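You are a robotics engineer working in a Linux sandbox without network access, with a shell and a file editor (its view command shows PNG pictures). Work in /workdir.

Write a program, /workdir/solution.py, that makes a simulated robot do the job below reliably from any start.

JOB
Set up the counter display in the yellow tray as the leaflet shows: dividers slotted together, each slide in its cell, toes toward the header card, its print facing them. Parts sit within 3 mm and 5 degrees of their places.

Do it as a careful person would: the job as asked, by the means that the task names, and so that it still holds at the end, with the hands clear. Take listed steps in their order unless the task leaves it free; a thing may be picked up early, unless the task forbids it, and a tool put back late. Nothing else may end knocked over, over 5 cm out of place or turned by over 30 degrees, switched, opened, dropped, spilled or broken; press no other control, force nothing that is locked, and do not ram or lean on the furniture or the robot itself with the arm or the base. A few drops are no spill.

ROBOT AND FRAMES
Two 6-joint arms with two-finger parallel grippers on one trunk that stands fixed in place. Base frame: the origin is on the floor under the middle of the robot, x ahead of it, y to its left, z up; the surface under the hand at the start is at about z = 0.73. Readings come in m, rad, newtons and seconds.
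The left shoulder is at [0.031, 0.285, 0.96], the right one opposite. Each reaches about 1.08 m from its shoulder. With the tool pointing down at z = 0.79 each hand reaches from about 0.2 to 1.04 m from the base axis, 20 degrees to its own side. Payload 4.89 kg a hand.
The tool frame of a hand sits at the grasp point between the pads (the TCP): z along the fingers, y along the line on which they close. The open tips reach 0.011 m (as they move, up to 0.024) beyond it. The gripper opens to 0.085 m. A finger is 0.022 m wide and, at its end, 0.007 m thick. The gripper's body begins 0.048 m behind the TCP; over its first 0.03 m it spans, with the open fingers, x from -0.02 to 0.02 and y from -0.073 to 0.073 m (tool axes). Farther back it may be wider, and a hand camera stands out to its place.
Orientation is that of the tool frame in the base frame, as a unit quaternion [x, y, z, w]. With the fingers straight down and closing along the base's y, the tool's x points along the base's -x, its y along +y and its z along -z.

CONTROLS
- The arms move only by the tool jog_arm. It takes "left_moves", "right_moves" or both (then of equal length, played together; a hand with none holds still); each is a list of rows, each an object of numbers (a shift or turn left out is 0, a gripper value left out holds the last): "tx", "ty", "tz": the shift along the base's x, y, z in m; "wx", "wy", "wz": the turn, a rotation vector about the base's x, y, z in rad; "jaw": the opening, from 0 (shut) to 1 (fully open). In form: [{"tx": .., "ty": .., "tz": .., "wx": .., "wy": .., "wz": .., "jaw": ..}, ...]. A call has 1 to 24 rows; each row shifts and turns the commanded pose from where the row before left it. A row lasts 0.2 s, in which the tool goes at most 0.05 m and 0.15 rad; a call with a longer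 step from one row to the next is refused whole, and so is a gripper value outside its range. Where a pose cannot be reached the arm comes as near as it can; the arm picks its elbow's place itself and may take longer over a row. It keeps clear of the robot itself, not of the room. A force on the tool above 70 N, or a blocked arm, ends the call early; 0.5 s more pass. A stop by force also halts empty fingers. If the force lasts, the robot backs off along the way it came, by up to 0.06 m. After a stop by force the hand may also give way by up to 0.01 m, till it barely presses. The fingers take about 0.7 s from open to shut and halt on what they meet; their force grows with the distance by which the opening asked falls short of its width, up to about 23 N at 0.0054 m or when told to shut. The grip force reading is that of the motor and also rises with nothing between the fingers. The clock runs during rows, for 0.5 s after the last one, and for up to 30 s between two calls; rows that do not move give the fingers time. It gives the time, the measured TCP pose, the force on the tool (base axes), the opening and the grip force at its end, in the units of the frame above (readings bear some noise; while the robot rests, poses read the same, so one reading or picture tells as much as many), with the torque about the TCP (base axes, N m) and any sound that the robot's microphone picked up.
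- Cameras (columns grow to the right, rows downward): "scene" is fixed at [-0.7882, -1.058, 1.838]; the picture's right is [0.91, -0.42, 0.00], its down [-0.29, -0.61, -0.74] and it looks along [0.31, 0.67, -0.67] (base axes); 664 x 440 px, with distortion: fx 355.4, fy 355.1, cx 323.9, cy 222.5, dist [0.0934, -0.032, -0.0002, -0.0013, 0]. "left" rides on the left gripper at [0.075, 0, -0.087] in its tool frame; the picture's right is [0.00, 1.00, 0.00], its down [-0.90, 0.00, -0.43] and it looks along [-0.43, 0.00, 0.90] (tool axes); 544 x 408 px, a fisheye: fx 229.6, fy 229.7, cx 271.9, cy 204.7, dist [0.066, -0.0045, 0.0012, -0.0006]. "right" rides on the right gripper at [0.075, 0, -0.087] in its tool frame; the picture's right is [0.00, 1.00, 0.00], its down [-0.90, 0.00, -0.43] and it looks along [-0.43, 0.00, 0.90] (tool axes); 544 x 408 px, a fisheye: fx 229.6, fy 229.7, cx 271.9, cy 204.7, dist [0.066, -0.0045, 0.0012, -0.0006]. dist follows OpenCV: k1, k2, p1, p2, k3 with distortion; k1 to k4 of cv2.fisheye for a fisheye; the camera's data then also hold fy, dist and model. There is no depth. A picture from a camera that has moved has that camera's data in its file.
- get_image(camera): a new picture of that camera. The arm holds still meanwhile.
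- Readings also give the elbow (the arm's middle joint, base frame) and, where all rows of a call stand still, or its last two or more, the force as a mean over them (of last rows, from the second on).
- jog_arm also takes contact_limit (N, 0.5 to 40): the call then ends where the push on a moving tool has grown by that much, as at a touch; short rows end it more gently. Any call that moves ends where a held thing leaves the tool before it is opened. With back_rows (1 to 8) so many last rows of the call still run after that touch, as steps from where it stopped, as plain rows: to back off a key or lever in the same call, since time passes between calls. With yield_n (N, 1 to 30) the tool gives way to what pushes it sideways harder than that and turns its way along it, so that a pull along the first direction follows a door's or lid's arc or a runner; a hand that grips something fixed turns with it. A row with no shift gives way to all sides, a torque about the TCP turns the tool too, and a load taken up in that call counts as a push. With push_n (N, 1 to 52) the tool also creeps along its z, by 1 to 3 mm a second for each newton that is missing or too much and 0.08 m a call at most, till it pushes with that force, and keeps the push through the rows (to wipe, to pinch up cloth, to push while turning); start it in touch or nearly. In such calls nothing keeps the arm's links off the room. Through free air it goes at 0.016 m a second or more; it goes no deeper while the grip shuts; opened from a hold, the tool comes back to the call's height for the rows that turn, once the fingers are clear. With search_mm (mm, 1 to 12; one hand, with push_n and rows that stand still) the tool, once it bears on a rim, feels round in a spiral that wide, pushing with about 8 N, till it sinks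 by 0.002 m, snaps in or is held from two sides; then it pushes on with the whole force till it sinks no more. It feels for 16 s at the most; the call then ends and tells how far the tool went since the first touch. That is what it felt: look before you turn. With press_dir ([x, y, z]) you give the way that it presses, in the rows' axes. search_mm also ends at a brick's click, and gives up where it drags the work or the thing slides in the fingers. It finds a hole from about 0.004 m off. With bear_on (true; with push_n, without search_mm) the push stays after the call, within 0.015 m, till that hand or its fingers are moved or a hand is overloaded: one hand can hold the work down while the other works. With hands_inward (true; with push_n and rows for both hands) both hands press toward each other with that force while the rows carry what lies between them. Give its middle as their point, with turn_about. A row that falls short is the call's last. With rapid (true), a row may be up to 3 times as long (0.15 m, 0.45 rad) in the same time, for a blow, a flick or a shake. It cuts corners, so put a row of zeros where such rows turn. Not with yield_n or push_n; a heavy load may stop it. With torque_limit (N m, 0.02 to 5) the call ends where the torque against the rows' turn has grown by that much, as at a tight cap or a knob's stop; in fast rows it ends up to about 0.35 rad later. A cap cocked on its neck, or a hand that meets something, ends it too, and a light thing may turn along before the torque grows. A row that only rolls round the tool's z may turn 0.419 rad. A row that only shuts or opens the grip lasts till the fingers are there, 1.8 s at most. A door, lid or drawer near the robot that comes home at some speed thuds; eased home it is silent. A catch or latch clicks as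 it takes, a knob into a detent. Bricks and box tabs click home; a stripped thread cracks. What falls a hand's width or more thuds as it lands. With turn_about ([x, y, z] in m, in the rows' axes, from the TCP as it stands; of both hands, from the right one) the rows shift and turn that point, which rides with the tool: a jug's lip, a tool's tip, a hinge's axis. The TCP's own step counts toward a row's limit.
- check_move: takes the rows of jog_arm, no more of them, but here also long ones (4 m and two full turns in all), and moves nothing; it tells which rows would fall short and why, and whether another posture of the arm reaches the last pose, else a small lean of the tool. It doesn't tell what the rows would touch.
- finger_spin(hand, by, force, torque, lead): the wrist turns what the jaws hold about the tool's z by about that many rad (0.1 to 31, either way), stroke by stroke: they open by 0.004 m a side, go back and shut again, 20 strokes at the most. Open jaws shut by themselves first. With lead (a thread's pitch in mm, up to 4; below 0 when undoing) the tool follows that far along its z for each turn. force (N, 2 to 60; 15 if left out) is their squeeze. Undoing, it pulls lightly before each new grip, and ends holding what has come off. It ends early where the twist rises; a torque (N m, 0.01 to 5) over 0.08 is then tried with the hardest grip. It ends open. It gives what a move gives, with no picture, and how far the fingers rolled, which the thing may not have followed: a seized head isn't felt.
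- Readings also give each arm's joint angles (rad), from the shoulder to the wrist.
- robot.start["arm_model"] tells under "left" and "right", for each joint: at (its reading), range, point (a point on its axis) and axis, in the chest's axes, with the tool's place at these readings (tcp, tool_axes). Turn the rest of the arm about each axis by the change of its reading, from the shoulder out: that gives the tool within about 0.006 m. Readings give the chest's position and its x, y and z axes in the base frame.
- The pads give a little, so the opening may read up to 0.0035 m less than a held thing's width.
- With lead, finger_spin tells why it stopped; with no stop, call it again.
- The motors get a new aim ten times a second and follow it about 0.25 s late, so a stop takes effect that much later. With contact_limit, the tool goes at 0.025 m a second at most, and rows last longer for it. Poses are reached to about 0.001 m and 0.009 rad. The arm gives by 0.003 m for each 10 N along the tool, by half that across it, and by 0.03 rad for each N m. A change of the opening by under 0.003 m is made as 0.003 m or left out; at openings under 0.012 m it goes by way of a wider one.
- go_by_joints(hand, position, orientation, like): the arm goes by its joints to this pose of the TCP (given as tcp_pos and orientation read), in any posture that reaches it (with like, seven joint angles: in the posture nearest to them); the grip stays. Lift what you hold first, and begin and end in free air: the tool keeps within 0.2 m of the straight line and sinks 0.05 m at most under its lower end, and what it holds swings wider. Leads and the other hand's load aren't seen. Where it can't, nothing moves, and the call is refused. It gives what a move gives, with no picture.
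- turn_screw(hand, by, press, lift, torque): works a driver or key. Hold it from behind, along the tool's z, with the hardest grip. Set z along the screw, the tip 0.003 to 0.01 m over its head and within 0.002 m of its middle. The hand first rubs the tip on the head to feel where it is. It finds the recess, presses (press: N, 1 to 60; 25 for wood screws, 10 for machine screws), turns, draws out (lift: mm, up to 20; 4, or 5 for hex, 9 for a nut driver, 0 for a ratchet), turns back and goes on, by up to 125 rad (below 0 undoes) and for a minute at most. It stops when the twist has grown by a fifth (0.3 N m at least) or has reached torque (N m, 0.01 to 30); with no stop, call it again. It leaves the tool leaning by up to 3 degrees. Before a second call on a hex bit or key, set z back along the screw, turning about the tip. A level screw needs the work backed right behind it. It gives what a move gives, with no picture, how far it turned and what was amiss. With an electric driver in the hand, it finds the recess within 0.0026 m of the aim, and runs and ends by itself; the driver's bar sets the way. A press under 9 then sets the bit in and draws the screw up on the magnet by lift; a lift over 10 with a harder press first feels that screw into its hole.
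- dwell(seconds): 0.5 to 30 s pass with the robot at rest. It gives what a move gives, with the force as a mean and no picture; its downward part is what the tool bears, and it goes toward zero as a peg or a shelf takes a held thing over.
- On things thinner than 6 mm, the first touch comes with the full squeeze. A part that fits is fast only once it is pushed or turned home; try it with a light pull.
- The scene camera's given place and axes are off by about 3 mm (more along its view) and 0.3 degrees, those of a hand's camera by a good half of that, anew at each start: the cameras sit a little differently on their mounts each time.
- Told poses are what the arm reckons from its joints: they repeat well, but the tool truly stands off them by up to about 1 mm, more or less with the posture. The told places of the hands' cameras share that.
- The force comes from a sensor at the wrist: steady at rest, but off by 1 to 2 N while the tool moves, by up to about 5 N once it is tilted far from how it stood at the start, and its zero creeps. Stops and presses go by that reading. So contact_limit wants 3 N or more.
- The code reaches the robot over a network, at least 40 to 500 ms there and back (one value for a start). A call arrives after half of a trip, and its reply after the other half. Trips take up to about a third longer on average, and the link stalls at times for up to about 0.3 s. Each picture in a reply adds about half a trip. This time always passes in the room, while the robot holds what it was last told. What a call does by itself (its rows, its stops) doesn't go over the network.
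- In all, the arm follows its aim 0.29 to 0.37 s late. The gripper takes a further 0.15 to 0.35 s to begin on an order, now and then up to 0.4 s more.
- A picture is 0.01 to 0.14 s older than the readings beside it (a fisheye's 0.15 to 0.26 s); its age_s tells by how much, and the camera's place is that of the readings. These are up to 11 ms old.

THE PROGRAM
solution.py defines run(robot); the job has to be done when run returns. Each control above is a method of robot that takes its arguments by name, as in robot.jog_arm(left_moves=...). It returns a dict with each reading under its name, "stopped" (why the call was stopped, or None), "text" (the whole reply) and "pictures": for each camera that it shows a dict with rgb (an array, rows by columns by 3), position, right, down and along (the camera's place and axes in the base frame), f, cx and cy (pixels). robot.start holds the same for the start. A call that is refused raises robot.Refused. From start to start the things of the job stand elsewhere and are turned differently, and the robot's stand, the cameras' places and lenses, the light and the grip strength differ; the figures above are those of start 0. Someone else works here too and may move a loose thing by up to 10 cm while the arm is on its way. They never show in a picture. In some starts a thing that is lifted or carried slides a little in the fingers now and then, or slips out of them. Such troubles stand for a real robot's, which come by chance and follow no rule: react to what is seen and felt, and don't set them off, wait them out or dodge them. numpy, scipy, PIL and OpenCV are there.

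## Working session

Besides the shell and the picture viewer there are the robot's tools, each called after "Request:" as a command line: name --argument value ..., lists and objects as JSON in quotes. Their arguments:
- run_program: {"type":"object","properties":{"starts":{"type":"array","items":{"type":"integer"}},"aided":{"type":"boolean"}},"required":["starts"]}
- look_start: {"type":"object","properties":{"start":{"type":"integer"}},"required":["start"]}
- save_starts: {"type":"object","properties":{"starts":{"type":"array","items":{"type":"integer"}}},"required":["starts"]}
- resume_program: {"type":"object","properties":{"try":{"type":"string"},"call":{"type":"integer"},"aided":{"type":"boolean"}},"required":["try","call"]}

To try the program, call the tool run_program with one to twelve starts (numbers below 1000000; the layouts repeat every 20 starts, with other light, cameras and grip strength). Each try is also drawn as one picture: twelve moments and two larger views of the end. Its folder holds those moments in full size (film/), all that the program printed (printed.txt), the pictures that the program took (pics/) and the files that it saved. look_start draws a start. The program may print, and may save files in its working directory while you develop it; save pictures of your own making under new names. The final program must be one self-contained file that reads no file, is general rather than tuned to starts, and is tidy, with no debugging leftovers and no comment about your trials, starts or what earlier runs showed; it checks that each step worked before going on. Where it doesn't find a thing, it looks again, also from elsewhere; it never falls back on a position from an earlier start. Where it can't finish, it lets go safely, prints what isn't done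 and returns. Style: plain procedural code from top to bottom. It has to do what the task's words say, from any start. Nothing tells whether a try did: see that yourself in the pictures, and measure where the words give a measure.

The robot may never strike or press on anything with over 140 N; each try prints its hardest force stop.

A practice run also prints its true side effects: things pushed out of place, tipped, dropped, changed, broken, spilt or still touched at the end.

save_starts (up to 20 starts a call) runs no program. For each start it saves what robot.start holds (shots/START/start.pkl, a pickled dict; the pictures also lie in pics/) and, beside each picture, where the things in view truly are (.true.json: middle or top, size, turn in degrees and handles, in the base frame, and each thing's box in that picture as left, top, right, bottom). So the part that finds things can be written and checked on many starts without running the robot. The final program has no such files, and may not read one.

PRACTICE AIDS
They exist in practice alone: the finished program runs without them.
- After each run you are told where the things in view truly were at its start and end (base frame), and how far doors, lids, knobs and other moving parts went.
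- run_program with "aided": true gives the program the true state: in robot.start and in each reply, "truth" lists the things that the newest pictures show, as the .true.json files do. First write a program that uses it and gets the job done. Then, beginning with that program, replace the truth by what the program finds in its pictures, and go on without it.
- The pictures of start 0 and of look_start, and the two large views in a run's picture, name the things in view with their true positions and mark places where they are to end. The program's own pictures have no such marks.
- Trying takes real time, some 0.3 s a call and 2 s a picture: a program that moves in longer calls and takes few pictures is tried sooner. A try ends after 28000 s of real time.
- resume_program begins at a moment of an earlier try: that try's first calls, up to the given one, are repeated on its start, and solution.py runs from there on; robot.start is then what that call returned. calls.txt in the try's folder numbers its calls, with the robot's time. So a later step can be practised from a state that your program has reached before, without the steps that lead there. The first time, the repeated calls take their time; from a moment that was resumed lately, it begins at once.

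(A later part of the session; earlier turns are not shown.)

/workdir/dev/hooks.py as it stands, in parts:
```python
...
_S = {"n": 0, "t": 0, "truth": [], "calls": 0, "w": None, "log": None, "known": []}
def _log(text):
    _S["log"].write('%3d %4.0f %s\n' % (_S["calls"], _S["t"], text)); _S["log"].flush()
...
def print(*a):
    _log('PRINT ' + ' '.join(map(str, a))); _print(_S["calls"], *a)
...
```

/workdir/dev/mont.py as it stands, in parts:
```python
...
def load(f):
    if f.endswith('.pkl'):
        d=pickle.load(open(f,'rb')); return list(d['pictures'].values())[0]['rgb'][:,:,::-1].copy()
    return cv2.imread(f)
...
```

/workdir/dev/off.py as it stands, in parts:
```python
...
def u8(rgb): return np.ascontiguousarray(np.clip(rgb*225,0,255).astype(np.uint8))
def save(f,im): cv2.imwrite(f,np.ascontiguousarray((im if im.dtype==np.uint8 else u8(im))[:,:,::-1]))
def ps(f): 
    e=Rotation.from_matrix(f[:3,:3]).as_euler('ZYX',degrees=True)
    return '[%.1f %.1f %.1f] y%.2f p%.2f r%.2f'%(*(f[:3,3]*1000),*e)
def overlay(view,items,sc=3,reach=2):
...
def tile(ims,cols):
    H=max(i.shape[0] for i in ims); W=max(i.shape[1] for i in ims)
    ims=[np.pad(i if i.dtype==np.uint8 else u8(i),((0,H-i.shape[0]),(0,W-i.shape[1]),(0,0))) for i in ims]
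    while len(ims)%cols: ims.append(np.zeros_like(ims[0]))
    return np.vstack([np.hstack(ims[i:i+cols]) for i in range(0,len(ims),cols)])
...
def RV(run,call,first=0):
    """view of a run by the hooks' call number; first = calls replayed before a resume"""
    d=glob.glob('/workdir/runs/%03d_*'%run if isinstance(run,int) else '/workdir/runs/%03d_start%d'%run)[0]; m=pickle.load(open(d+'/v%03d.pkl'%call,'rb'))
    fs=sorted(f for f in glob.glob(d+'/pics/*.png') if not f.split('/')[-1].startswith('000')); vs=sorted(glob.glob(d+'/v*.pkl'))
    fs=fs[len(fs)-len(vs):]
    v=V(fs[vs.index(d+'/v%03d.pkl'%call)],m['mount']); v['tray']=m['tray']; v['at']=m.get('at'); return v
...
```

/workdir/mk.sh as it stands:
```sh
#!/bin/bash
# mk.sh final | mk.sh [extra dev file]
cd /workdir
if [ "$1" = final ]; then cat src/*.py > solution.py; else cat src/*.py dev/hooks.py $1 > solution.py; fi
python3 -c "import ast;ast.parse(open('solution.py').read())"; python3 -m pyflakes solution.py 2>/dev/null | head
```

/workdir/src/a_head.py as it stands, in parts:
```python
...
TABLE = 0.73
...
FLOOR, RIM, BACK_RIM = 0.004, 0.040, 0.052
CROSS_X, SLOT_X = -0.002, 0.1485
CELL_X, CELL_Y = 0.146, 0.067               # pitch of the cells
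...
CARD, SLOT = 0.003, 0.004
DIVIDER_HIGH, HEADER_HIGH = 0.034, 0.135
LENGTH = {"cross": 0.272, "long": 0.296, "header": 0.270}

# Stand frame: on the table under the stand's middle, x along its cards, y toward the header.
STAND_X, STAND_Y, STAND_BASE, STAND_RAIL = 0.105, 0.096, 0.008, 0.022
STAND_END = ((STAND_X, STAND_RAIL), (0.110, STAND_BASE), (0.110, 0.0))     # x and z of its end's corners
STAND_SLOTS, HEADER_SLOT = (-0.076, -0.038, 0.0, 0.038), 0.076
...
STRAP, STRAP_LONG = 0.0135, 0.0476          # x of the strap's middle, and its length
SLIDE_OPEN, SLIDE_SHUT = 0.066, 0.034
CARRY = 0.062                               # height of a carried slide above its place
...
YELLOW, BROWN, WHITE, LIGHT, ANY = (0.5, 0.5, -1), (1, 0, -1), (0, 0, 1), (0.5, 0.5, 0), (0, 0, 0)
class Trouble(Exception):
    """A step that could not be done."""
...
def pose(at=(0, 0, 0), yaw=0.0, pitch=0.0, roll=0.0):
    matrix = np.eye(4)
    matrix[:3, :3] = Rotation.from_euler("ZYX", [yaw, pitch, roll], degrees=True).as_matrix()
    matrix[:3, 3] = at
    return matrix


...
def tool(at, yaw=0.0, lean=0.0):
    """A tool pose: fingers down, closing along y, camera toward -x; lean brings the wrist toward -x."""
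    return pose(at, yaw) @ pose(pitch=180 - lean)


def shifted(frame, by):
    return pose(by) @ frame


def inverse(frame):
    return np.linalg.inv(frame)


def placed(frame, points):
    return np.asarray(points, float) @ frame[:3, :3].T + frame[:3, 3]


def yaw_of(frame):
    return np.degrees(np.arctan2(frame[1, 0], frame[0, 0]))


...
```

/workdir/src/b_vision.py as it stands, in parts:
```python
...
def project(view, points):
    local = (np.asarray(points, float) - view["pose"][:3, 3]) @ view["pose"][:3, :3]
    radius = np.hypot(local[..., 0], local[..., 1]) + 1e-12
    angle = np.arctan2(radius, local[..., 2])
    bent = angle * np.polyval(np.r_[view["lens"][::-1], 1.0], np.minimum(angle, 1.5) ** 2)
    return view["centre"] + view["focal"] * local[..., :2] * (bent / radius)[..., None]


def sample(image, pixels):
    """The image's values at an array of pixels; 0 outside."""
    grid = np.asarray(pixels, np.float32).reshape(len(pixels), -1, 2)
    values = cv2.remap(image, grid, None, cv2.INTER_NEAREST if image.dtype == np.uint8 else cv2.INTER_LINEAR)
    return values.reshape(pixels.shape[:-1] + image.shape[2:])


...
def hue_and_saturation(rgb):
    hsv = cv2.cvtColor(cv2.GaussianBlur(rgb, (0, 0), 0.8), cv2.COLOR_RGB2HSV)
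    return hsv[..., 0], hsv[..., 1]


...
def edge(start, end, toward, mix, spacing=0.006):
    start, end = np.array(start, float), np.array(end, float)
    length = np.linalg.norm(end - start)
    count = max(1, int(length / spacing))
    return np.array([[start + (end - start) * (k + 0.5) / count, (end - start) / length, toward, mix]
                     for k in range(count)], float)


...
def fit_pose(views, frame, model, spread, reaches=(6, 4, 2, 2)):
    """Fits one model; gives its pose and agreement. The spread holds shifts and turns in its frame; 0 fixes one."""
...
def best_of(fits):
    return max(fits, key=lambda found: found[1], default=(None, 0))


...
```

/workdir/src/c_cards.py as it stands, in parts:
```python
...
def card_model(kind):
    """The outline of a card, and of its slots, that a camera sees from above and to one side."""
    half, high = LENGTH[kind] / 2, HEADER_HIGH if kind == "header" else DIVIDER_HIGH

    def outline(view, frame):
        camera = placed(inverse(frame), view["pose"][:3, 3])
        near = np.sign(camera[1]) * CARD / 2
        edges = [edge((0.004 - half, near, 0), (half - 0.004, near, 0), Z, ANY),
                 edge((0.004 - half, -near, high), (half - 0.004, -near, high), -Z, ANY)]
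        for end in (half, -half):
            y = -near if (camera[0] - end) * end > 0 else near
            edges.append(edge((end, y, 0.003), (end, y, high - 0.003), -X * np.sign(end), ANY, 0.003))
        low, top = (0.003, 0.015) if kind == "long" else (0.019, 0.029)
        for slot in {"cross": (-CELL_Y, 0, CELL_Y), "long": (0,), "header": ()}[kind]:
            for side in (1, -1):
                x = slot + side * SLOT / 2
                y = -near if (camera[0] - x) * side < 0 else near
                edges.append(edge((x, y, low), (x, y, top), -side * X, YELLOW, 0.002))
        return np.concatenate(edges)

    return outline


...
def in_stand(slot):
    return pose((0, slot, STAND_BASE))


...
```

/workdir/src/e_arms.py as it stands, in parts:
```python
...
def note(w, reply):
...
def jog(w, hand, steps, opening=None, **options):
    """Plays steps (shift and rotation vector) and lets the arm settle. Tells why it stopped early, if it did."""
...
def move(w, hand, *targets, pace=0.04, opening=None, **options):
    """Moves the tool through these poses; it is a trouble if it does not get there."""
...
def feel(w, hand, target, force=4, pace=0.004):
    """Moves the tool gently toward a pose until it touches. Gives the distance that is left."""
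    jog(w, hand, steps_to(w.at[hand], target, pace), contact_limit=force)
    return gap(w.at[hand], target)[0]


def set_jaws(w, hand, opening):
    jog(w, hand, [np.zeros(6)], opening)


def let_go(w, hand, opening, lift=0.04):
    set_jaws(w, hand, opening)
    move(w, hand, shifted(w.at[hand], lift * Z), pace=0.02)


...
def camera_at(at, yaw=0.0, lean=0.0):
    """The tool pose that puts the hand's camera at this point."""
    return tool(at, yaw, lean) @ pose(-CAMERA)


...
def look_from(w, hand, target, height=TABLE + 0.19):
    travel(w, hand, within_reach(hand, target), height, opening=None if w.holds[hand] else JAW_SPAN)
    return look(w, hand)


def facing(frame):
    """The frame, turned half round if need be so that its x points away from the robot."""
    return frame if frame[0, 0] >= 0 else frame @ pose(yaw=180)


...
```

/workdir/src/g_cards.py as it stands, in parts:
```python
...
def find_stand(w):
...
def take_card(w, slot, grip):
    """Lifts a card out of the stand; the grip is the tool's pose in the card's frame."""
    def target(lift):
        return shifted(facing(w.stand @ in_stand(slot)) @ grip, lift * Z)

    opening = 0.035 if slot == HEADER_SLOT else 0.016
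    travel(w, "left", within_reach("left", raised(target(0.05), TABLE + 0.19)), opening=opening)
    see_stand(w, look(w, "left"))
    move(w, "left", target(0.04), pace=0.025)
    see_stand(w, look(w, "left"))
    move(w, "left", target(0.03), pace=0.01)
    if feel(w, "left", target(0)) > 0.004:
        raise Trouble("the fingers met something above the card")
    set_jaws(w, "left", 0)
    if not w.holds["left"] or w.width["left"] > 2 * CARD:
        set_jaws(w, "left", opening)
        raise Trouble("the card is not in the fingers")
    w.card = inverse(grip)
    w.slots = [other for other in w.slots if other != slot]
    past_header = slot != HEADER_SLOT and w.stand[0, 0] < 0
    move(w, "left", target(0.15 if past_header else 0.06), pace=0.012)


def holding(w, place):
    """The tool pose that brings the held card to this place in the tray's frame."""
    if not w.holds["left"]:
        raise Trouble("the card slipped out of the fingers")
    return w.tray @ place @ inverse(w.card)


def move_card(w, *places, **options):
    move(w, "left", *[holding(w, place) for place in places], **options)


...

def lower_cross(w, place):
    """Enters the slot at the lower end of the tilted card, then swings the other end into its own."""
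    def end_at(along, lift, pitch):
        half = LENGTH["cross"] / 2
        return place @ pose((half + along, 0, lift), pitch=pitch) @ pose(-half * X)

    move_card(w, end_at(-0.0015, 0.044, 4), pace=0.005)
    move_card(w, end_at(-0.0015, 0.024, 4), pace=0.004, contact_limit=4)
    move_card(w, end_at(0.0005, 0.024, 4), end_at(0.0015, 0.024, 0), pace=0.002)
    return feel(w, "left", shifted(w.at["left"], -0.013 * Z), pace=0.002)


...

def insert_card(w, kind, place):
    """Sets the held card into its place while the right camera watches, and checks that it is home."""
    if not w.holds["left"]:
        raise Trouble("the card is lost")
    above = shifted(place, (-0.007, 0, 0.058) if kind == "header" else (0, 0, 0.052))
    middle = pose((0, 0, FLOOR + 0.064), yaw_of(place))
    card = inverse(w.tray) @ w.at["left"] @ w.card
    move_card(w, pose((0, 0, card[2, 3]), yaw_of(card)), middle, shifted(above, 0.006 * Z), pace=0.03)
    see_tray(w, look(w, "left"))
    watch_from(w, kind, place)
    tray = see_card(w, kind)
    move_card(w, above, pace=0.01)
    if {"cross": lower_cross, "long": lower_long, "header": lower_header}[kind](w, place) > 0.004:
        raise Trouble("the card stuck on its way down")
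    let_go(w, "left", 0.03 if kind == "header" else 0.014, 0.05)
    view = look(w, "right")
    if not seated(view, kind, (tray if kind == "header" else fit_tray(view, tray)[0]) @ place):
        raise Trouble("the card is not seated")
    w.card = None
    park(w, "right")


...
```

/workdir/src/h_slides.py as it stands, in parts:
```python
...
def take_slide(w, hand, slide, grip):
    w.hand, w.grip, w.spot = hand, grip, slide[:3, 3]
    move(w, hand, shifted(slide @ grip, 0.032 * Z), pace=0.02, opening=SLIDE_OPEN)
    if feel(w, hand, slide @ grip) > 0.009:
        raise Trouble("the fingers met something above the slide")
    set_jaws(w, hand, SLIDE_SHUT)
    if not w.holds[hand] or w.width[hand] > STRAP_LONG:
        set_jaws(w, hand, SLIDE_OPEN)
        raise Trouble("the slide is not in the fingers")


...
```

```bash
cd /workdir && python3 - <<'E'
def sub(p,a,b):
    s=open(p).read(); assert a in s,(p,a); open(p,'w').write(s.replace(a,b))
sub('src/a_head.py','SLIDE_OPEN, SLIDE_SHUT = 0.066, 0.034','SLIDE_OPEN, SLIDE_SHUT = 0.066, 0.028')
sub('src/e_arms.py','''def let_go(''','''def grasp(w, hand, opening, widths):
    """Shuts the fingers to this opening, and checks that they hold something within these widths."""
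    before = w.width[hand]
    for _ in range(2):
        stopped = jog(w, hand, [np.zeros(6)], opening)
        if not stopped and w.holds[hand] and widths[0] < w.width[hand] < widths[1]:
            return
    set_jaws(w, hand, before)
    raise Trouble(f"the {hand} fingers did not get hold")


def let_go(''')
sub('src/h_slides.py','''    set_jaws(w, hand, SLIDE_SHUT)
    if not w.holds[hand] or w.width[hand] > STRAP_LONG:
        set_jaws(w, hand, SLIDE_OPEN)
        raise Trouble("the slide is not in the fingers")
''','''    grasp(w, hand, SLIDE_SHUT, (SLIDE_SHUT, STRAP_LONG))
''')
sub('src/g_cards.py','''    set_jaws(w, "left", 0)
    if not w.holds["left"] or w.width["left"] > 2 * CARD:
        set_jaws(w, "left", opening)
        raise Trouble("the card is not in the fingers")
''','''    grasp(w, "left", 0, (0, 2 * CARD))
''')
s=open('src/g_cards.py').read()
a=s.index('def lower_cross'); b=s.index('def insert_card')
s=s[:a]+'''def line_up(w, place):
    """Brings the held card to a place, and corrects it until both its ends are true."""
    ends = np.outer((0.14, -0.14), X)
    for _ in range(4):
        move_card(w, place, pace=0.005, contact_limit=5)
        if np.abs(placed(w.at["left"] @ w.card, ends) - placed(w.tray @ place, ends))[:, :2].max() < 0.0005:
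            break


def ease_down(w, depth, way):
    """Lowers the held card by this depth. Where it catches, it is worked to and fro along this way."""
    start = w.at["left"]
    for aside in (0, 0, 0.0015, -0.0015, 0.003, -0.003):
        if aside:
            move(w, "left", shifted(w.at["left"], 0.001 * Z + way * (aside - way @ (w.at["left"] - start)[:3, 3])))
        if feel(w, "left", shifted(w.at["left"], (start[2, 3] - depth - w.at["left"][2, 3]) * Z), 4, 0.002) < 0.002:
            return
        if not w.holds["left"]:
            break
    raise Trouble("the card did not enter its slot")


def lower_cross(w, place):
    """Enters the slot at the lower end of the tilted card, then swings the other end into its own."""
    def end_at(along, lift, pitch):
        half = LENGTH["cross"] / 2
        return place @ pose((half + along, 0, lift), pitch=pitch) @ pose(-half * X)

    line_up(w, end_at(-0.0015, 0.042, 4))
    ease_down(w, 0.018, w.tray[:3, 0])
    move_card(w, end_at(0.0005, 0.024, 4), end_at(0.0015, 0.024, 0), pace=0.002)
    ease_down(w, 0.013, w.tray[:3, 0])


def lower_long(w, place):
    """Enters the slots with the card a little toward the back, where there is room, then slides it to the front."""
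    line_up(w, shifted(place, (0.0015, 0, 0.042)))
    ease_down(w, 0.021, w.tray[:3, 1])
    move(w, "left", shifted(w.at["left"], -0.003 * w.tray[:3, 0]), pace=0.0005)
    ease_down(w, 0.01, w.tray[:3, 0])


def lower_header(w, place):
    """Lays the card's foot against the high back wall, which guides it into the slot."""
    line_up(w, shifted(place, (-0.006, 0, 0.042)))
    move(w, "left", shifted(w.at["left"], 0.0085 * w.tray[:3, 0]), pace=0.002)
    ease_down(w, 0.016, w.tray[:3, 1])
    if feel(w, "left", holding(w, shifted(place, (0.0005, 0, 0.002))), 5) > 0.004:
        raise Trouble("the header card stuck on its way down")


'''+s[b:]
s=s.replace('''    move_card(w, above, pace=0.01)
    if {"cross": lower_cross, "long": lower_long, "header": lower_header}[kind](w, place) > 0.004:
        raise Trouble("the card stuck on its way down")
''','''    move_card(w, above, pace=0.01)
    {"cross": lower_cross, "long": lower_long, "header": lower_header}[kind](w, place)
''')
open('src/g_cards.py','w').write(s)
E
grep -n "=== \|take_card<set_div.*g[0-9][0-9]" runs/013_start103/log.txt | head -12 | cut -c1-150; ls runs/013_start103/w*.pkl | head -8
cat > /tmp/x3.py <<'E'

def _survey(w, spot, yaw):
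    for across, along in ((0.0, -0.03), (0.13, 0.0), (-0.13, 0.0), (0, -0.2)):
        f = facing(pose((*spot[:2], TABLE), yaw))
        at = placed(f, (along, across, 0.3))
        look_from(w, "left", camera_at(at, 0, -25 if along > -0.1 else 5))
    _log('TRUTH ' + str([t for t in _S["truth"] if 'divider' in t['name'] or 'header' in t['name']]))
def _resume(robot):
    w = SimpleNamespace(robot=robot, **_pk.load(open(_WF, 'rb'))); note(w, robot.start)
    find_stand(w)
    slot = w.slots[0]
    take_card(w, slot, tool((-0.022, 0, DIVIDER_HIGH + 0.005)))
    card = inverse(w.tray) @ w.at["left"] @ w.card
    move_card(w, pose((0, 0, card[2, 3]), yaw_of(card)), pace=0.03)
    card = w.at["left"] @ w.card
    set_jaws(w, "left", 0.014); _survey(w, card[:3, 3], yaw_of(card))
    slot = w.slots[0]
    take_card(w, slot, tool((-0.022, 0, DIVIDER_HIGH + 0.005)))
    card = w.at["left"] @ w.card
    move(w, "left", shifted(w.at["left"], 0.12 * -w.stand[:3, 1]), pace=0.03)
    card = w.at["left"] @ w.card
    set_jaws(w, "left", 0.014); _survey(w, card[:3, 3], yaw_of(card))
    slot = w.slots[0]
    take_card(w, slot, tool((0.008 - 0.148, 0, DIVIDER_HIGH + 0.008), lean=28))
    move(w, "left", shifted(w.at["left"], 0.025 * -w.stand[:3, 1]), pace=0.03)
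    card = w.at["left"] @ w.card
    set_jaws(w, "left", 0.014); _survey(w, card[:3, 3], yaw_of(card))
    take_card(w, HEADER_SLOT, tool((0, 0, HEADER_HIGH - 0.003)))
    move(w, "left", shifted(w.at["left"], 0.08 * -w.stand[:3, 1]), pace=0.03)
    card = w.at["left"] @ w.card
    set_jaws(w, "left", 0.03); _survey(w, card[:3, 3], yaw_of(card))
_see_stand = see_stand
def see_stand(w, view):
    try: _see_stand(w, view)
    except Trouble: pass
E
```

```text
1:  0    0 === 0 calibrate ('right',)
15: 11   26 === 1 calibrate ('left',)
26: 20   50 === 2 draw_tray_near ()
27: 20   50 === 3 set_divider ('cross', 0)
40: 31   75 take_card<set_divider: l [810.5 217.4 836.6] h13.6 F[-0.3, 0.4, -0.8] w2.9 g23.9 
59: 45  104 === 4 set_divider ('long', -0.067)
72: 56  128 take_card<set_divider: l [807.0 136.9 836.4] h13.6 F[0.2, 0.3, -0.4] w2.9 g24.1 
91: 69  155 === 5 set_divider ('long', 0)
104: 79  176 take_card<set_divider: l [797.1 176.2 836.5] h13.0 F[0.0, 0.0, -0.7] w2.9 g23.9 
123: 92  203 === 6 set_divider ('long', 0.067)
136:102  224 take_card<set_divider: l [666.8 223.3 840.7] h13.5 F[-1.8, -0.6, -1.8] w2.9 g24.3 
155:115  252 === 7 draw_tray_near ()
runs/013_start103/w000.pkl
runs/013_start103/w011.pkl
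runs/013_start103/w020.pkl
runs/013_start103/w045.pkl
runs/013_start103/w069.pkl
runs/013_start103/w092.pkl
runs/013_start103/w115.pkl
runs/013_start103/w133.pkl
```

```bash
cd /workdir && echo "_WF='/workdir/runs/013_start103/w045.pkl'" >> /tmp/x3.py && ./mk.sh /tmp/x3.py
```

```text
(no output)
```

Request:
resume_program --try "013_start103" --call 45 --aided true

```text
start 103: the program ran to its end; ended at 230 s after 75 calls; force stops 0; side effects: none; picture: runs/016_start103/film.png
truly, at the start (base frame, m): display tray middle [0.673, -0.068, 0.756], turned -89.0 degrees; three-slot divider middle [0.811, 0.216, 0.755], turned 14.0 degrees; one-slot divider middle [0.802, 0.253, 0.755], turned 14.0 degrees; one-slot divider middle [0.82, 0.179, 0.755], turned 14.0 degrees; one-slot divider middle [0.829, 0.143, 0.755], turned 14.0 degrees; header card middle [0.794, 0.287, 0.805], turned 14.0 degrees; blue slide middle [0.786, -0.336, 0.752], turned -85.0 degrees; blue slide middle [0.588, -0.421, 0.752], turned -96.0 degrees; pink slide middle [0.838, -0.524, 0.752], turned -90.0 degrees; pink slide middle [0.599, -0.263, 0.752], turned -84.0 degrees; orange slide middle [0.574, -0.516, 0.752], turned -95.0 degrees; orange slide middle [0.769, -0.256, 0.752], turned -93.0 degrees; green slide middle [0.609, -0.342, 0.752], turned -88.0 degrees; green slide middle [0.804, -0.416, 0.752], turned -86.0 degrees; card stand middle [0.811, 0.216, 0.741], turned -76.0 degrees
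truly, at the end (base frame, m): display tray middle [0.673, -0.069, 0.756], turned -89.0 degrees; three-slot divider middle [0.671, -0.07, 0.751], turned -89.0 degrees; one-slot divider middle [0.806, 0.233, 0.769], turned 13.0 degrees; one-slot divider middle [0.85, 0.051, 0.776], turned 12.0 degrees; one-slot divider middle [0.671, -0.068, 0.763], turned 12.0 degrees; header card middle [0.826, 0.15, 0.763], turned 9.0 degrees; blue slide middle [0.786, -0.336, 0.752], turned -85.0 degrees; blue slide middle [0.588, -0.421, 0.752], turned -96.0 degrees; pink slide middle [0.838, -0.524, 0.752], turned -90.0 degrees; pink slide middle [0.599, -0.263, 0.752], turned -84.0 degrees; orange slide middle [0.574, -0.516, 0.752], turned -95.0 degrees; orange slide middle [0.769, -0.256, 0.752], turned -93.0 degrees; green slide middle [0.609, -0.342, 0.752], turned -88.0 degrees; green slide middle [0.804, -0.416, 0.752], turned -86.0 degrees; card stand middle [0.811, 0.219, 0.741], turned -77.0 degrees; yellow sole layer middle [0.605, 0.494, 0.745], turned -90.0 degrees
75 END real 174 s, sim 230 s, calls 75, looks 25
```

```bash
cd /workdir && grep -n "TRUTH" runs/016_start103/log.txt | python3 -c "
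import sys,ast
for l in sys.stdin:
    print(l[:12],[(t['name'][:5],t['centre'],t['yaw'],t['tilt'],t['foot_top_z'],t['size']) for t in ast.literal_eval(l[l.index('['):]) if t['name'][:5]!='three'])
"; grep "_survey\|LOOK" runs/016_start103/log.txt | grep LOOK | cut -c1-30 | awk '{print $1}' | xargs; cat > /tmp/a.py <<'E'
exec(open('/workdir/dev/off.py').read())
import re
L=open('/workdir/runs/016_start103/log.txt').read()
ends=[int(m[1]) for m in re.finditer(r'^ *(\d+) +\d+ TRUTH',L,re.M)]
ims=[]
for e in ends:
    for c in (e-6,e-4,e-2):
        ims.append(u8(RV(16,c)['rgb'])[:330])
save('/tmp/a.png',tile(ims,3))
E
python3 /tmp/a.py
```

```text
24: 21  144  [('one-s', [0.802, 0.255, 0.755], 13.0, 0, [0.738, 0.772], [0.296, 0.003, 0.034]), ('one-s', [0.82, 0.181, 0.755], 13.0, 0, [0.738, 0.772], [0.296, 0.003, 0.034]), ('one-s', [0.671, -0.068, 0.763], 13.0, 36, [0.735, 0.791], [0.296, 0.003, 0.034]), ('heade', [0.794, 0.288, 0.805], 13.0, 4, [0.738, 0.873], [0.27, 0.003, 0.135])]
45: 39  173  [('one-s', [0.802, 0.255, 0.755], 13.0, 0, [0.738, 0.772], [0.296, 0.003, 0.034]), ('one-s', [0.85, 0.051, 0.776], 12.0, 93, [0.73, 0.821], [0.296, 0.003, 0.034]), ('one-s', [0.671, -0.068, 0.763], 12.0, 34, [0.734, 0.792], [0.296, 0.003, 0.034]), ('heade', [0.794, 0.287, 0.805], 13.0, 5, [0.738, 0.873], [0.27, 0.003, 0.135])]
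66: 57  202  [('one-s', [0.806, 0.233, 0.769], 13.0, 0, [0.752, 0.786], [0.296, 0.003, 0.034]), ('one-s', [0.85, 0.051, 0.776], 12.0, 93, [0.73, 0.821], [0.296, 0.003, 0.034]), ('one-s', [0.671, -0.068, 0.763], 12.0, 34, [0.734, 0.792], [0.296, 0.003, 0.034]), ('heade', [0.794, 0.287, 0.805], 13.0, 5, [0.738, 0.873], [0.27, 0.003, 0.135])]
87: 75  230  [('one-s', [0.806, 0.233, 0.769], 13.0, 0, [0.752, 0.786], [0.296, 0.003, 0.034]), ('one-s', [0.85, 0.051, 0.776], 12.0, 93, [0.73, 0.821], [0.296, 0.003, 0.034]), ('one-s', [0.671, -0.068, 0.763], 12.0, 34, [0.734, 0.792], [0.296, 0.003, 0.034]), ('heade', [0.826, 0.15, 0.763], 9.0, 84, [0.751, 0.774], [0.27, 0.003, 0.135])]
3 5 7 15 17 19 21 23 25 33 35 37 39 41 43 51 53 55 57 59 61 69 71 73 75
```

View /tmp/a.png

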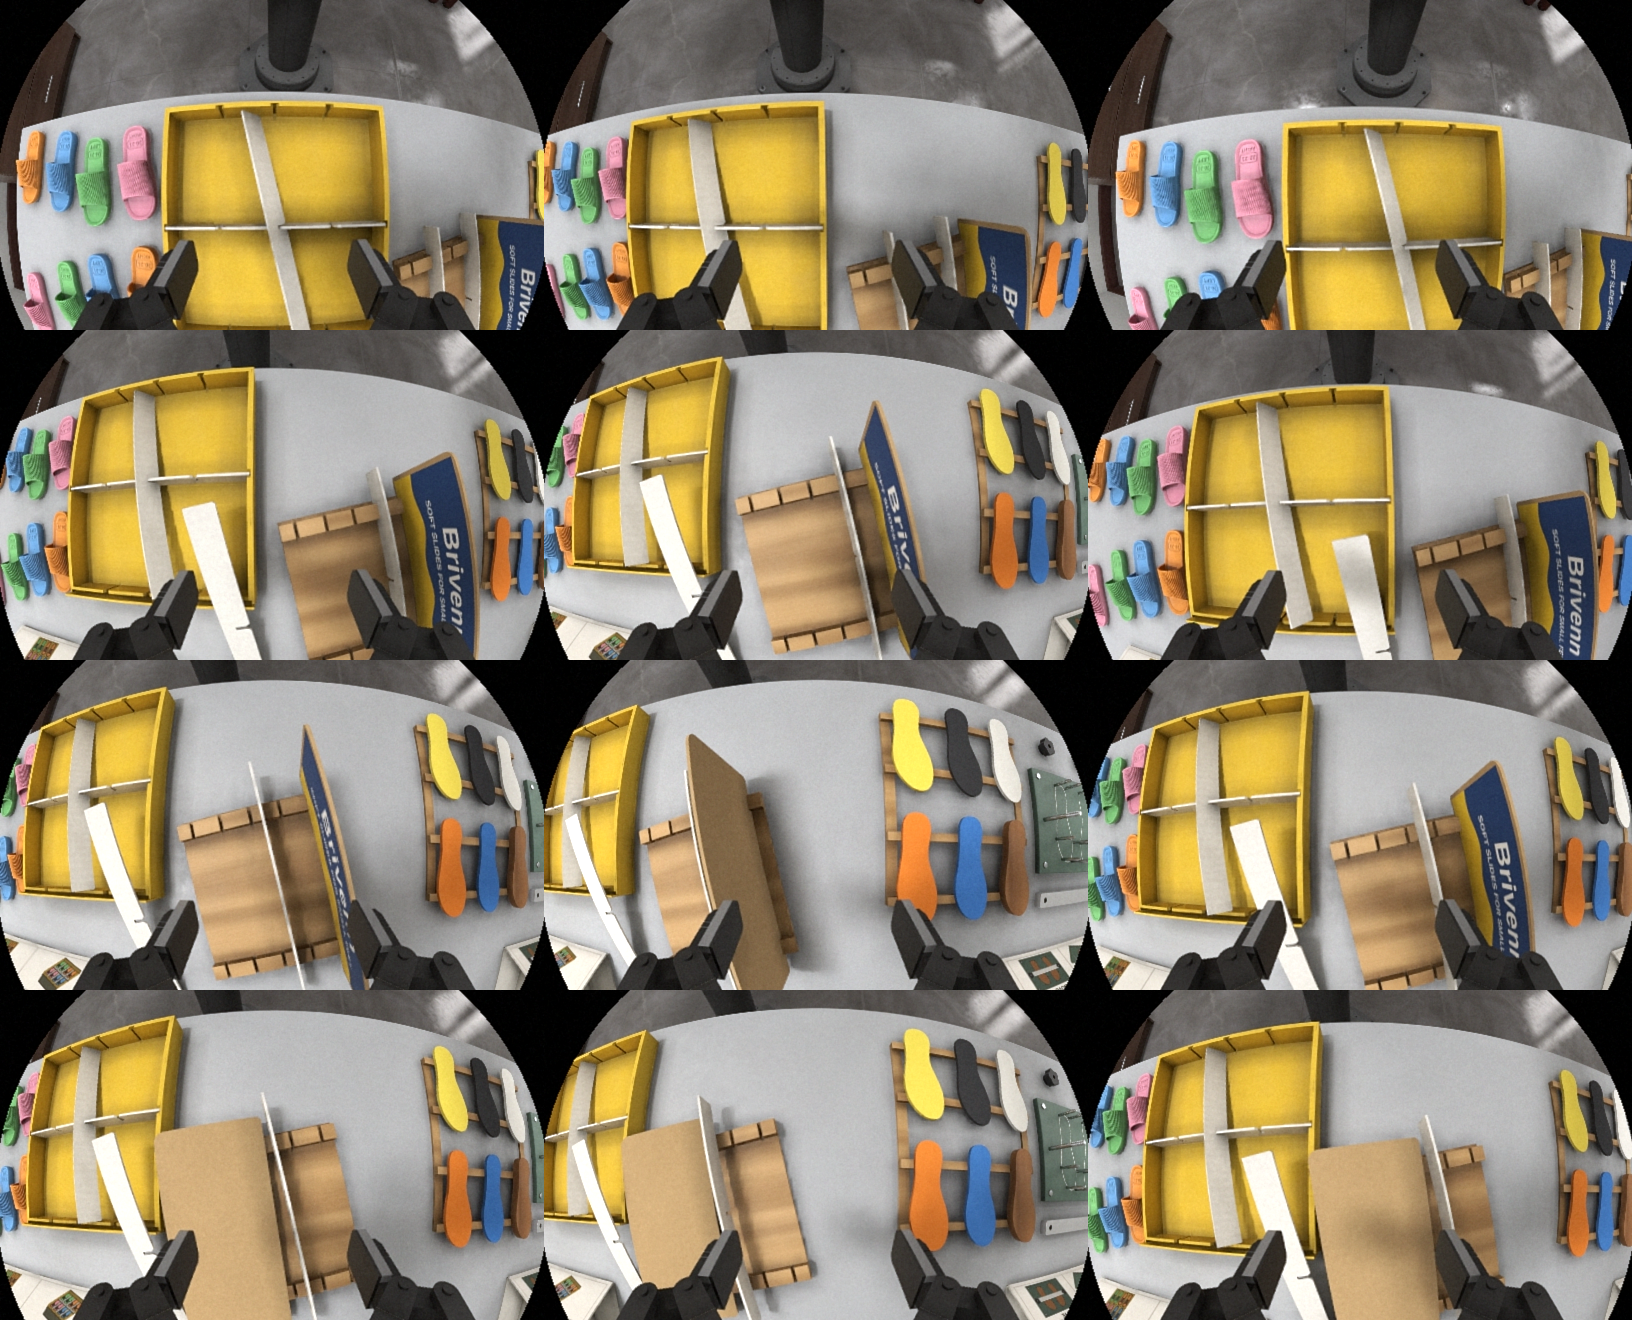

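```bash
cd /workdir && python3 - <<'E'
def sub(p,a,b):
    s=open(p).read(); assert a in s,(p,a); open(p,'w').write(s.replace(a,b))
sub('src/a_head.py','''LENGTH = {"cross": 0.272, "long": 0.296, "header": 0.270}
''','''LENGTH = {"cross": 0.272, "long": 0.296, "header": 0.270}
HIGH = {"cross": DIVIDER_HIGH, "long": DIVIDER_HIGH, "header": HEADER_HIGH}
NOTCHES = {"cross": (-CELL_Y, 0, CELL_Y), "long": (0,), "header": ()}      # x of the slots cut into each card
NOTCH_Z = {"cross": 0.024, "long": 0.009, "header": 0.0}
''')
sub('src/c_cards.py','''    half, high = LENGTH[kind] / 2, HEADER_HIGH if kind == "header" else DIVIDER_HIGH

    def outline(view, frame):
        camera = placed(inverse(frame), view["pose"][:3, 3])
        near = np.sign(camera[1]) * CARD / 2
        edges = [edge((0.004 - half, near, 0), (half - 0.004, near, 0), Z, ANY),
                 edge((0.004 - half, -near, high), (half - 0.004, -near, high), -Z, ANY)]
''','''    half, high = LENGTH[kind] / 2, HIGH[kind]

    def outline(view, frame):
        camera = placed(inverse(frame), view["pose"][:3, 3])
        near = np.sign(camera[1]) * CARD / 2
        edges = []
        for z, out in ((0, -1), (high, 1)):
            y = -near if (camera[2] - z) * out > 0 else near
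            edges.append(edge((0.004 - half, y, z), (half - 0.004, y, z), -out * Z, ANY))
''')
sub('src/c_cards.py','''        low, top = (0.003, 0.015) if kind == "long" else (0.019, 0.029)
        for slot in {"cross": (-CELL_Y, 0, CELL_Y), "long": (0,), "header": ()}[kind]:
''','''        low, top = NOTCH_Z[kind] - 0.0055, NOTCH_Z[kind] + 0.0055
        for slot in NOTCHES[kind]:
''')
sub('src/c_cards.py','"""The outline of a card, and of its slots, that a camera sees from above and to one side."""','"""The outline that a card and its slots show to a camera."""')
open('src/c_cards.py','a').write('''

def card_masks(view, kind):
    """How near each pixel is to an edge, and whether it has a colour of this card's faces."""
    smooth = np.uint8(np.clip(200 * cv2.GaussianBlur(view["rgb"], (0, 0), 0.8), 0, 255))
    distance = cv2.distanceTransform(255 - cv2.Canny(smooth, 18, 36), cv2.DIST_L2, 3)
    hue, saturation = hue_and_saturation(view["rgb"])
    brown, navy = (hue > 22) & (hue < 42) & (saturation < 0.62), (hue > 205) & (view["rgb"][..., 1] < 0.5)
    face = (brown | navy) & (saturation > 0.2) if kind == "header" else saturation < 0.2
    return np.float32(np.dstack([np.exp(-distance ** 2 / 4), face]) * view["clear"][..., None])


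def search_card(views, kind, near, others):
    """The pose of a fallen card that lies, however rolled, roughly along the x of a frame on the table; or None.
    Straight lines that all pictures show are tried as one of its long edges. The other cards are passed over."""
    masks = [card_masks(view, kind) for view in views]

    def shown(points):
        return np.mean([sample(mask, project(view, points)) for view, mask in zip(views, masks)], axis=0)

    def edge_points(x):
        y, z = np.meshgrid(np.arange(-0.22, 0.22, 0.001), np.arange(0, 0.16, 0.001))
        points = placed(near, np.dstack([0 * y + x, y, z]))
        score = cv2.GaussianBlur(shown(points)[..., 0], (0, 0), 0.8)
        peak = score == cv2.dilate(score, np.ones((7, 5), np.uint8))
        return points[peak][np.argsort(-score[peak])[:100]]

    ends = [np.concatenate([edge_points(side * x) for x in (0.05, 0.09)]) for side in (-1, 1)]
    starts, stops = np.repeat(ends[0], len(ends[1]), axis=0), np.tile(ends[1], (len(ends[0]), 1))
    ways = (stops - starts) / np.linalg.norm(stops - starts, axis=1, keepdims=True)
    middles = starts + ways * np.sum((near[:3, 3] - starts) * ways, axis=1, keepdims=True)
    middles, ways = middles[ways @ near[:3, 0] > 0.8], ways[ways @ near[:3, 0] > 0.8]
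    lines = middles[:, None] + np.linspace(-0.11, 0.11, 15)[:, None] * ways[:, None]
    score = shown(lines.swapaxes(0, 1)[:, :32000])[..., 0].mean(axis=0)
    guesses = []
    for _ in range(60):
        best = np.argmax(score)
        score[np.abs(lines[:len(score)] - lines[best]).max(axis=(1, 2)) < 0.005] = 0
        yaw, pitch = np.degrees([np.arctan2(ways[best, 1], ways[best, 0]), -np.arcsin(ways[best, 2])])
        frames = [pose(middles[best], yaw, pitch, roll) for roll in np.arange(0, 360, 0.1 / HIGH[kind])]
        spots = [(x, 0, part * HIGH[kind]) for part in (0, 1, 0.3, 0.7) for x in np.linspace(-0.24, 0.24, 81)]
        seen = shown(np.array([placed(frame, spots) for frame in frames])).reshape(len(frames), 4, 81, 2)
        along = seen[:, :2, :, 0].sum(axis=1) + (seen[:, 2:, :, 1] - seen[:, 2:, :, 0] / 2).sum(axis=1)
        total = cv2.blur(along, (int(LENGTH[kind] / 0.006) | 1, 1), borderType=cv2.BORDER_CONSTANT)
        roll, x = np.unravel_index(np.argmax(total), total.shape)
        guesses.append((total[roll, x], frames[roll] @ pose(spots[x])))

    def is_other(card):
        rims = placed(card, [(x, 0, z) for x in (-0.1, 0.1) for z in (0, HIGH[kind])])
        return any(np.abs(placed(inverse(other), rims)[:, 1]).max() < 0.008 for other in others)

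    guesses = [card for _, card in sorted(guesses, key=lambda guess: -guess[0]) if not is_other(card)]
    fits = [fit_pose(views, card, card_model(kind), [0.01, 0.003, 0.003, 6, 1, 1], (8, 4, 3, 2)) for card in guesses[:6]]
    card, share = best_of(found for found in fits if not is_other(found[0]))
    if share < 0.55:
        return None
    return card if card[2, 2] > 0 else card @ pose(HIGH[kind] * Z, roll=180)
''')
E
cat > /tmp/a.py <<'E'
exec(open('/workdir/dev/off.py').read())
import time
src=open('/workdir/src/c_cards.py').read(); a=src.index('def search_card')
exec(src[a:].replace("    fits = [fit_pose(views, card, card_model","    G=guesses\n    fits = [fit_pose(views, card, card_model").replace("    card, share = best_of(found","    [print('   ',ps(g@pose(HIGH[kind]/2*Z)),'->',ps(f@pose(HIGH[kind]/2*Z)),'%.2f'%s) for g,(f,s) in zip(G,fits)]\n    card, share = best_of(found"))
w=pickle.load(open('/workdir/runs/013_start103/w045.pkl','rb'))
oth=[w['tray']@pose((CROSS_X,0,FLOOR),90)]
st=pose((0.811,0.218,TABLE),13.2)
ims=[]
for e,kind,near,slots in ((21,'long',(0.68,-0.05),(-0.038,0.038,0.076)),(39,'long',(0.84,0.06),(0.038,0.076)),(57,'long',(0.80,0.23),(0.076,)),(75,'header',(0.81,0.21),())):
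    vs=[RV(16,c) for c in (e-6,e-4,e-2,e)]; t=time.time()
    c=search_card(vs,kind,pose((*near,TABLE),13),oth+[st@in_stand(s) for s in slots])
    print(e,None if c is None else ps(c@pose(HIGH[kind]/2*Z)),'%.1fs'%(time.time()-t))
    if c is not None: oth.append(c); ims.append(overlay(vs[3],[(c,card_model(kind))],sc=1.4) if False else cv2.resize(overlay(vs[3],[(c,card_model(kind))],sc=2),None,fx=.6,fy=.6))
save('/tmp/a.png',tile(ims,2))
E
python3 /tmp/a.py
```

```text
    [669.0 -68.7 762.9] y12.68 p-4.76 r-136.47 -> [670.7 -68.4 762.5] y12.75 p-5.19 r-143.07 0.88
    [668.8 -68.6 760.9] y12.68 p-5.40 r41.18 -> [670.8 -68.4 762.5] y12.75 p-5.14 r36.92 0.90
    [667.7 -69.0 765.2] y12.68 p-6.65 r-136.47 -> [665.6 -69.5 762.1] y12.75 p-5.18 r-143.08 0.79
    [667.7 -68.2 755.0] y12.36 p-8.53 r41.18 -> [670.7 -68.4 762.5] y12.75 p-5.18 r36.92 0.89
    [672.2 -68.4 771.5] y13.00 p0.41 r41.18 -> [670.9 -68.3 762.5] y12.75 p-5.06 r36.92 0.89
    [650.9 -72.4 764.4] y12.59 p-14.04 r41.18 -> [663.9 -69.9 762.0] y12.75 p-5.28 r36.92 0.80
21 [670.8 -68.4 762.5] y12.75 p-5.14 r36.92 1.9s
    [845.6 49.3 775.2] y11.36 p19.65 r88.24 -> [849.7 50.3 776.9] y11.47 p17.33 r96.90 0.89
    [701.2 235.2 753.8] y13.00 p0.32 r-162.94 -> [684.4 228.0 754.9] y13.02 p-0.09 r179.51 0.45
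    [699.7 233.2 755.7] y13.57 p0.57 r17.65 -> [702.6 232.2 755.0] y13.04 p-0.06 r-0.49 0.54
    [792.3 107.6 749.7] y12.59 p-0.41 r23.53 -> [798.5 111.9 756.0] y12.93 p0.10 r12.27 0.52
    [793.0 106.2 724.3] y12.18 p1.64 r147.06 -> [800.5 110.1 712.4] y13.09 p0.28 r162.46 0.41
    [787.1 104.8 724.1] y11.85 p4.00 r147.06 -> [782.1 105.1 717.3] y13.36 p2.59 r162.56 0.40
39 [849.7 50.3 776.9] y11.47 p17.33 r-83.10 2.2s
    [707.7 74.4 714.0] y1.30 p-0.80 r155.88 -> [721.9 71.0 708.2] y0.21 p0.40 r156.48 0.47
    [749.1 100.4 735.6] y-1.42 p6.71 r-136.47 -> [743.7 98.9 727.8] y-0.58 p3.26 r-130.22 0.35
    [810.1 102.2 732.0] y12.59 p0.41 r102.94 -> [820.9 104.3 735.3] y12.93 p0.04 r101.90 0.42
    [806.6 102.0 733.4] y13.82 p-2.45 r102.94 -> [799.5 99.1 734.9] y13.29 p-0.75 r101.24 0.42
    [754.1 101.2 739.2] y-2.11 p8.78 r-139.41 -> [744.2 101.4 734.2] y-1.80 p5.85 r-133.54 0.36
    [803.4 102.4 733.5] y15.45 p-7.32 r108.82 -> [797.2 98.3 728.1] y14.63 p-5.00 r112.59 0.44
57 None 2.0s
    [825.8 150.7 765.1] y8.55 p1.27 r82.96 -> [825.1 149.8 763.5] y8.55 p1.22 r83.59 0.97
    [825.8 149.3 764.9] y8.55 p0.95 r-94.81 -> [825.1 149.8 763.5] y8.55 p1.22 r-96.40 0.97
    [819.4 149.1 765.5] y9.19 p-0.64 r-96.30 -> [825.1 149.8 763.5] y8.55 p1.22 r-96.41 0.97
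    [818.5 150.0 764.6] y8.51 p-0.82 r80.74 -> [825.1 149.8 763.5] y8.55 p1.22 r83.59 0.97
    [827.6 152.9 763.6] y9.32 p3.67 r77.78 -> [825.1 149.8 763.5] y8.55 p1.23 r83.58 0.97
    [813.1 149.2 767.1] y10.14 p-2.54 r-97.04 -> [825.1 149.8 763.5] y8.55 p1.21 r-96.41 0.97
75 [825.1 149.8 763.5] y8.55 p1.22 r83.59 5.5s
```

View /tmp/a.png

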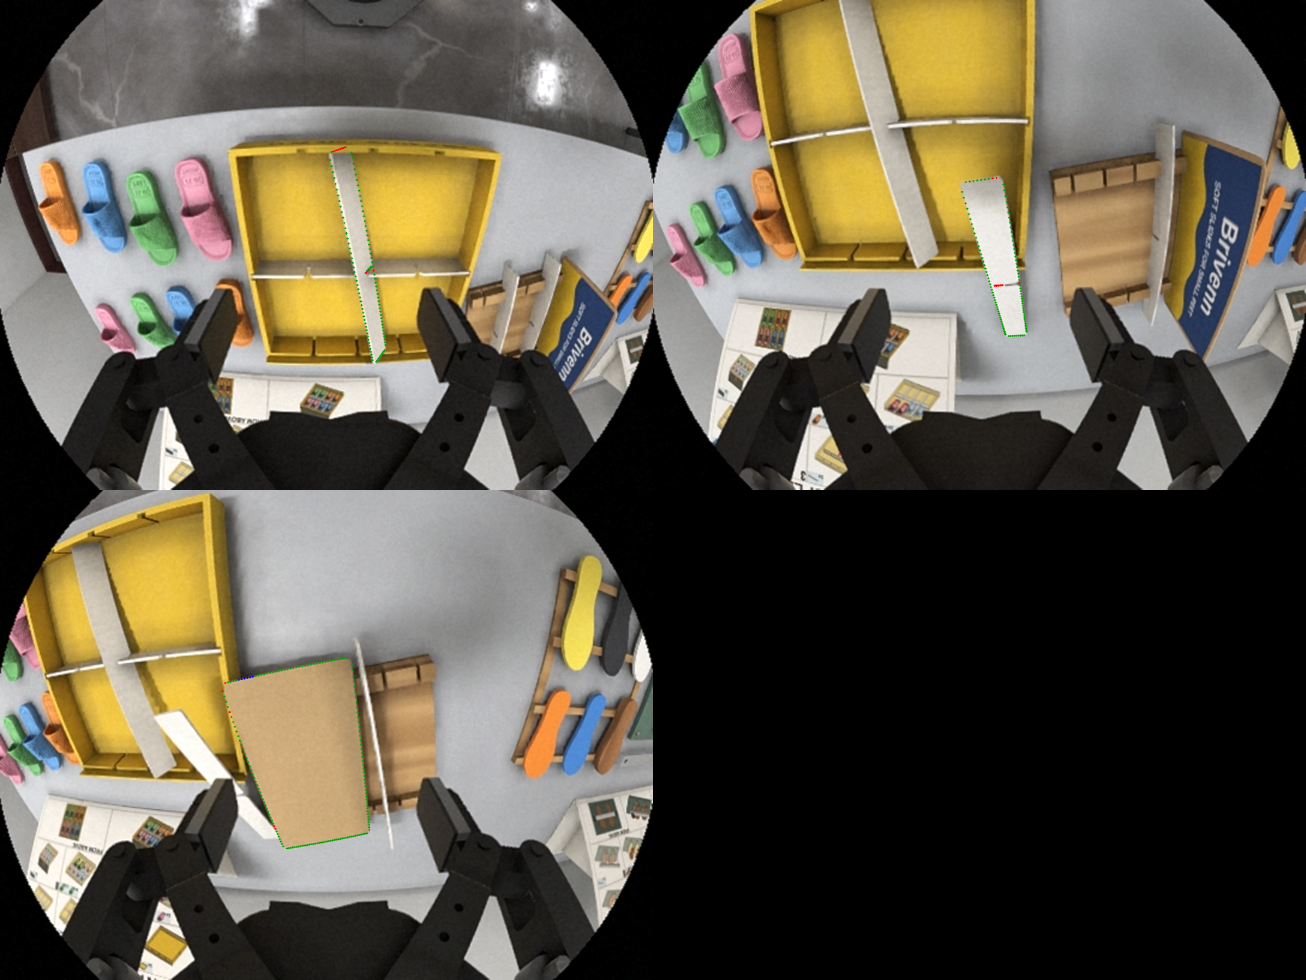

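```bash
cd /workdir && python3 - <<'E'
import pickle,numpy as np
s=pickle.load(open('shots/0/start.pkl','rb'))
m=s['arm_model']
for h in ('left','right'):
    print(h,{k:v for k,v in m[h].items() if k!='joints'} if isinstance(m[h],dict) else '')
    for j in (m[h]['joints'] if isinstance(m[h],dict) else m[h]): print('  ',j)
E
grep -n "def tool\b" -A3 src/a_head.py; sed -n 1,3p runs/016_start103/calls.txt; grep -h "take_card<set_h.*g[0-9][0-9]\|travel<take_card" runs/013_start103/log.txt | tail -3 | cut -c1-150
```

```text
left {'at': [0.21258, 0.07208, 0.0, 1.74533, 1.81654, 1.57167, 0.21223], 'range': [[-2.96706, 2.96706], [-1.65806, 1.95477], [0.0, 0.0], [0.03491, 2.86234], [-1.15192, 4.76475], [-2.96706, 2.96706], [-3.05433, 3.05433]], 'point': [[0.06, 0.42, 0.0], [0.0309, 0.2851, 0.0], [0.0309, 0.2851, 0.0], [0.0884, 0.4067, 0.4239], [0.46, 0.3265, 0.3282], [0.4332, 0.2023, 0.3282], [0.5309, 0.1814, 0.2282]], 'axis': [[0.0, 0.0, -1.0], [0.211, 0.9775, 0.0], [0.0, 0.0, 0.0], [0.211, 0.9775, 0.0], [-0.211, -0.9775, 0.0], [0.9775, -0.211, -0.0008], [0.0006, -0.0011, 1.0]], 'slides': [False, False, False, False, False, False, False], 'tcp': [0.5308, 0.1815, 0.0861], 'tool_axes': [[-1.0, 0.0005, 0.0006], [0.0005, 1.0, 0.0011], [-0.0006, 0.0011, -1.0]]}
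82:def tool(at, yaw=0.0, lean=0.0):
83-    """A tool pose: fingers down, closing along y, camera toward -x; lean brings the wrist toward -x."""
84-    return pose(at, yaw) @ pose(pitch=180 - lean)
85-
1 3.7 s jog_arm
2 7.8 s jog_arm
3 7.8 s get_image
 95  214 travel<take_card: l [664.7 223.5 920.4] h13.3 F[-1.4, -0.7, -2.0] w16.0 g0.0 
275  575 travel<take_card: l [793.6 292.2 921.0] h13.0 F[-1.5, 0.0, -0.5] w34.7 g0.1 
282  584 take_card<set_header: l [792.3 293.2 930.3] h13.1 F[-0.7, -0.3, -1.4] w2.9 g23.7 Traceback (most recent call last):
  File "<stdin>", line 6, in <module>
KeyError: 'joints'
```

```bash
cd /workdir && cat > /tmp/a.py <<'E'
exec(open('/workdir/dev/off.py').read())
ims=[]
for c,o in ((96,0.016),(276,0.035),(23,0.085)):
    v=RV((13,103),c); T=v['at']['left']; im=cv2.resize(u8(v['rgb']**0.55),None,fx=2,fy=2,interpolation=cv2.INTER_CUBIC)
    h=o/2; tip=0.024-0.013*(o/0.085)**2.6; d=tip-0.024
    prof=[(0.011,h,tip),(0.011,h+0.007,tip),(0.011,h+0.012,-0.012+d),(0.014,h+0.03,-0.03+d),(0.02,0.064+0.009*o/0.085,-0.065),(0.02,0.064,-0.09)]
    for s in (1,-1):
        P=np.concatenate([np.linspace(a,b,8) for a,b in zip(prof,prof[1:])])*(1,s,1)
        for k,q in enumerate(project(v,placed(T,P))): cv2.circle(im,tuple(int(2*x) for x in q),4 if k%8==0 else 2,(255,0,0),-1)
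    ims.append(im[400:])
save('/tmp/a.png',tile(ims,1))
E
python3 /tmp/a.py
```

```text
(no output)
```

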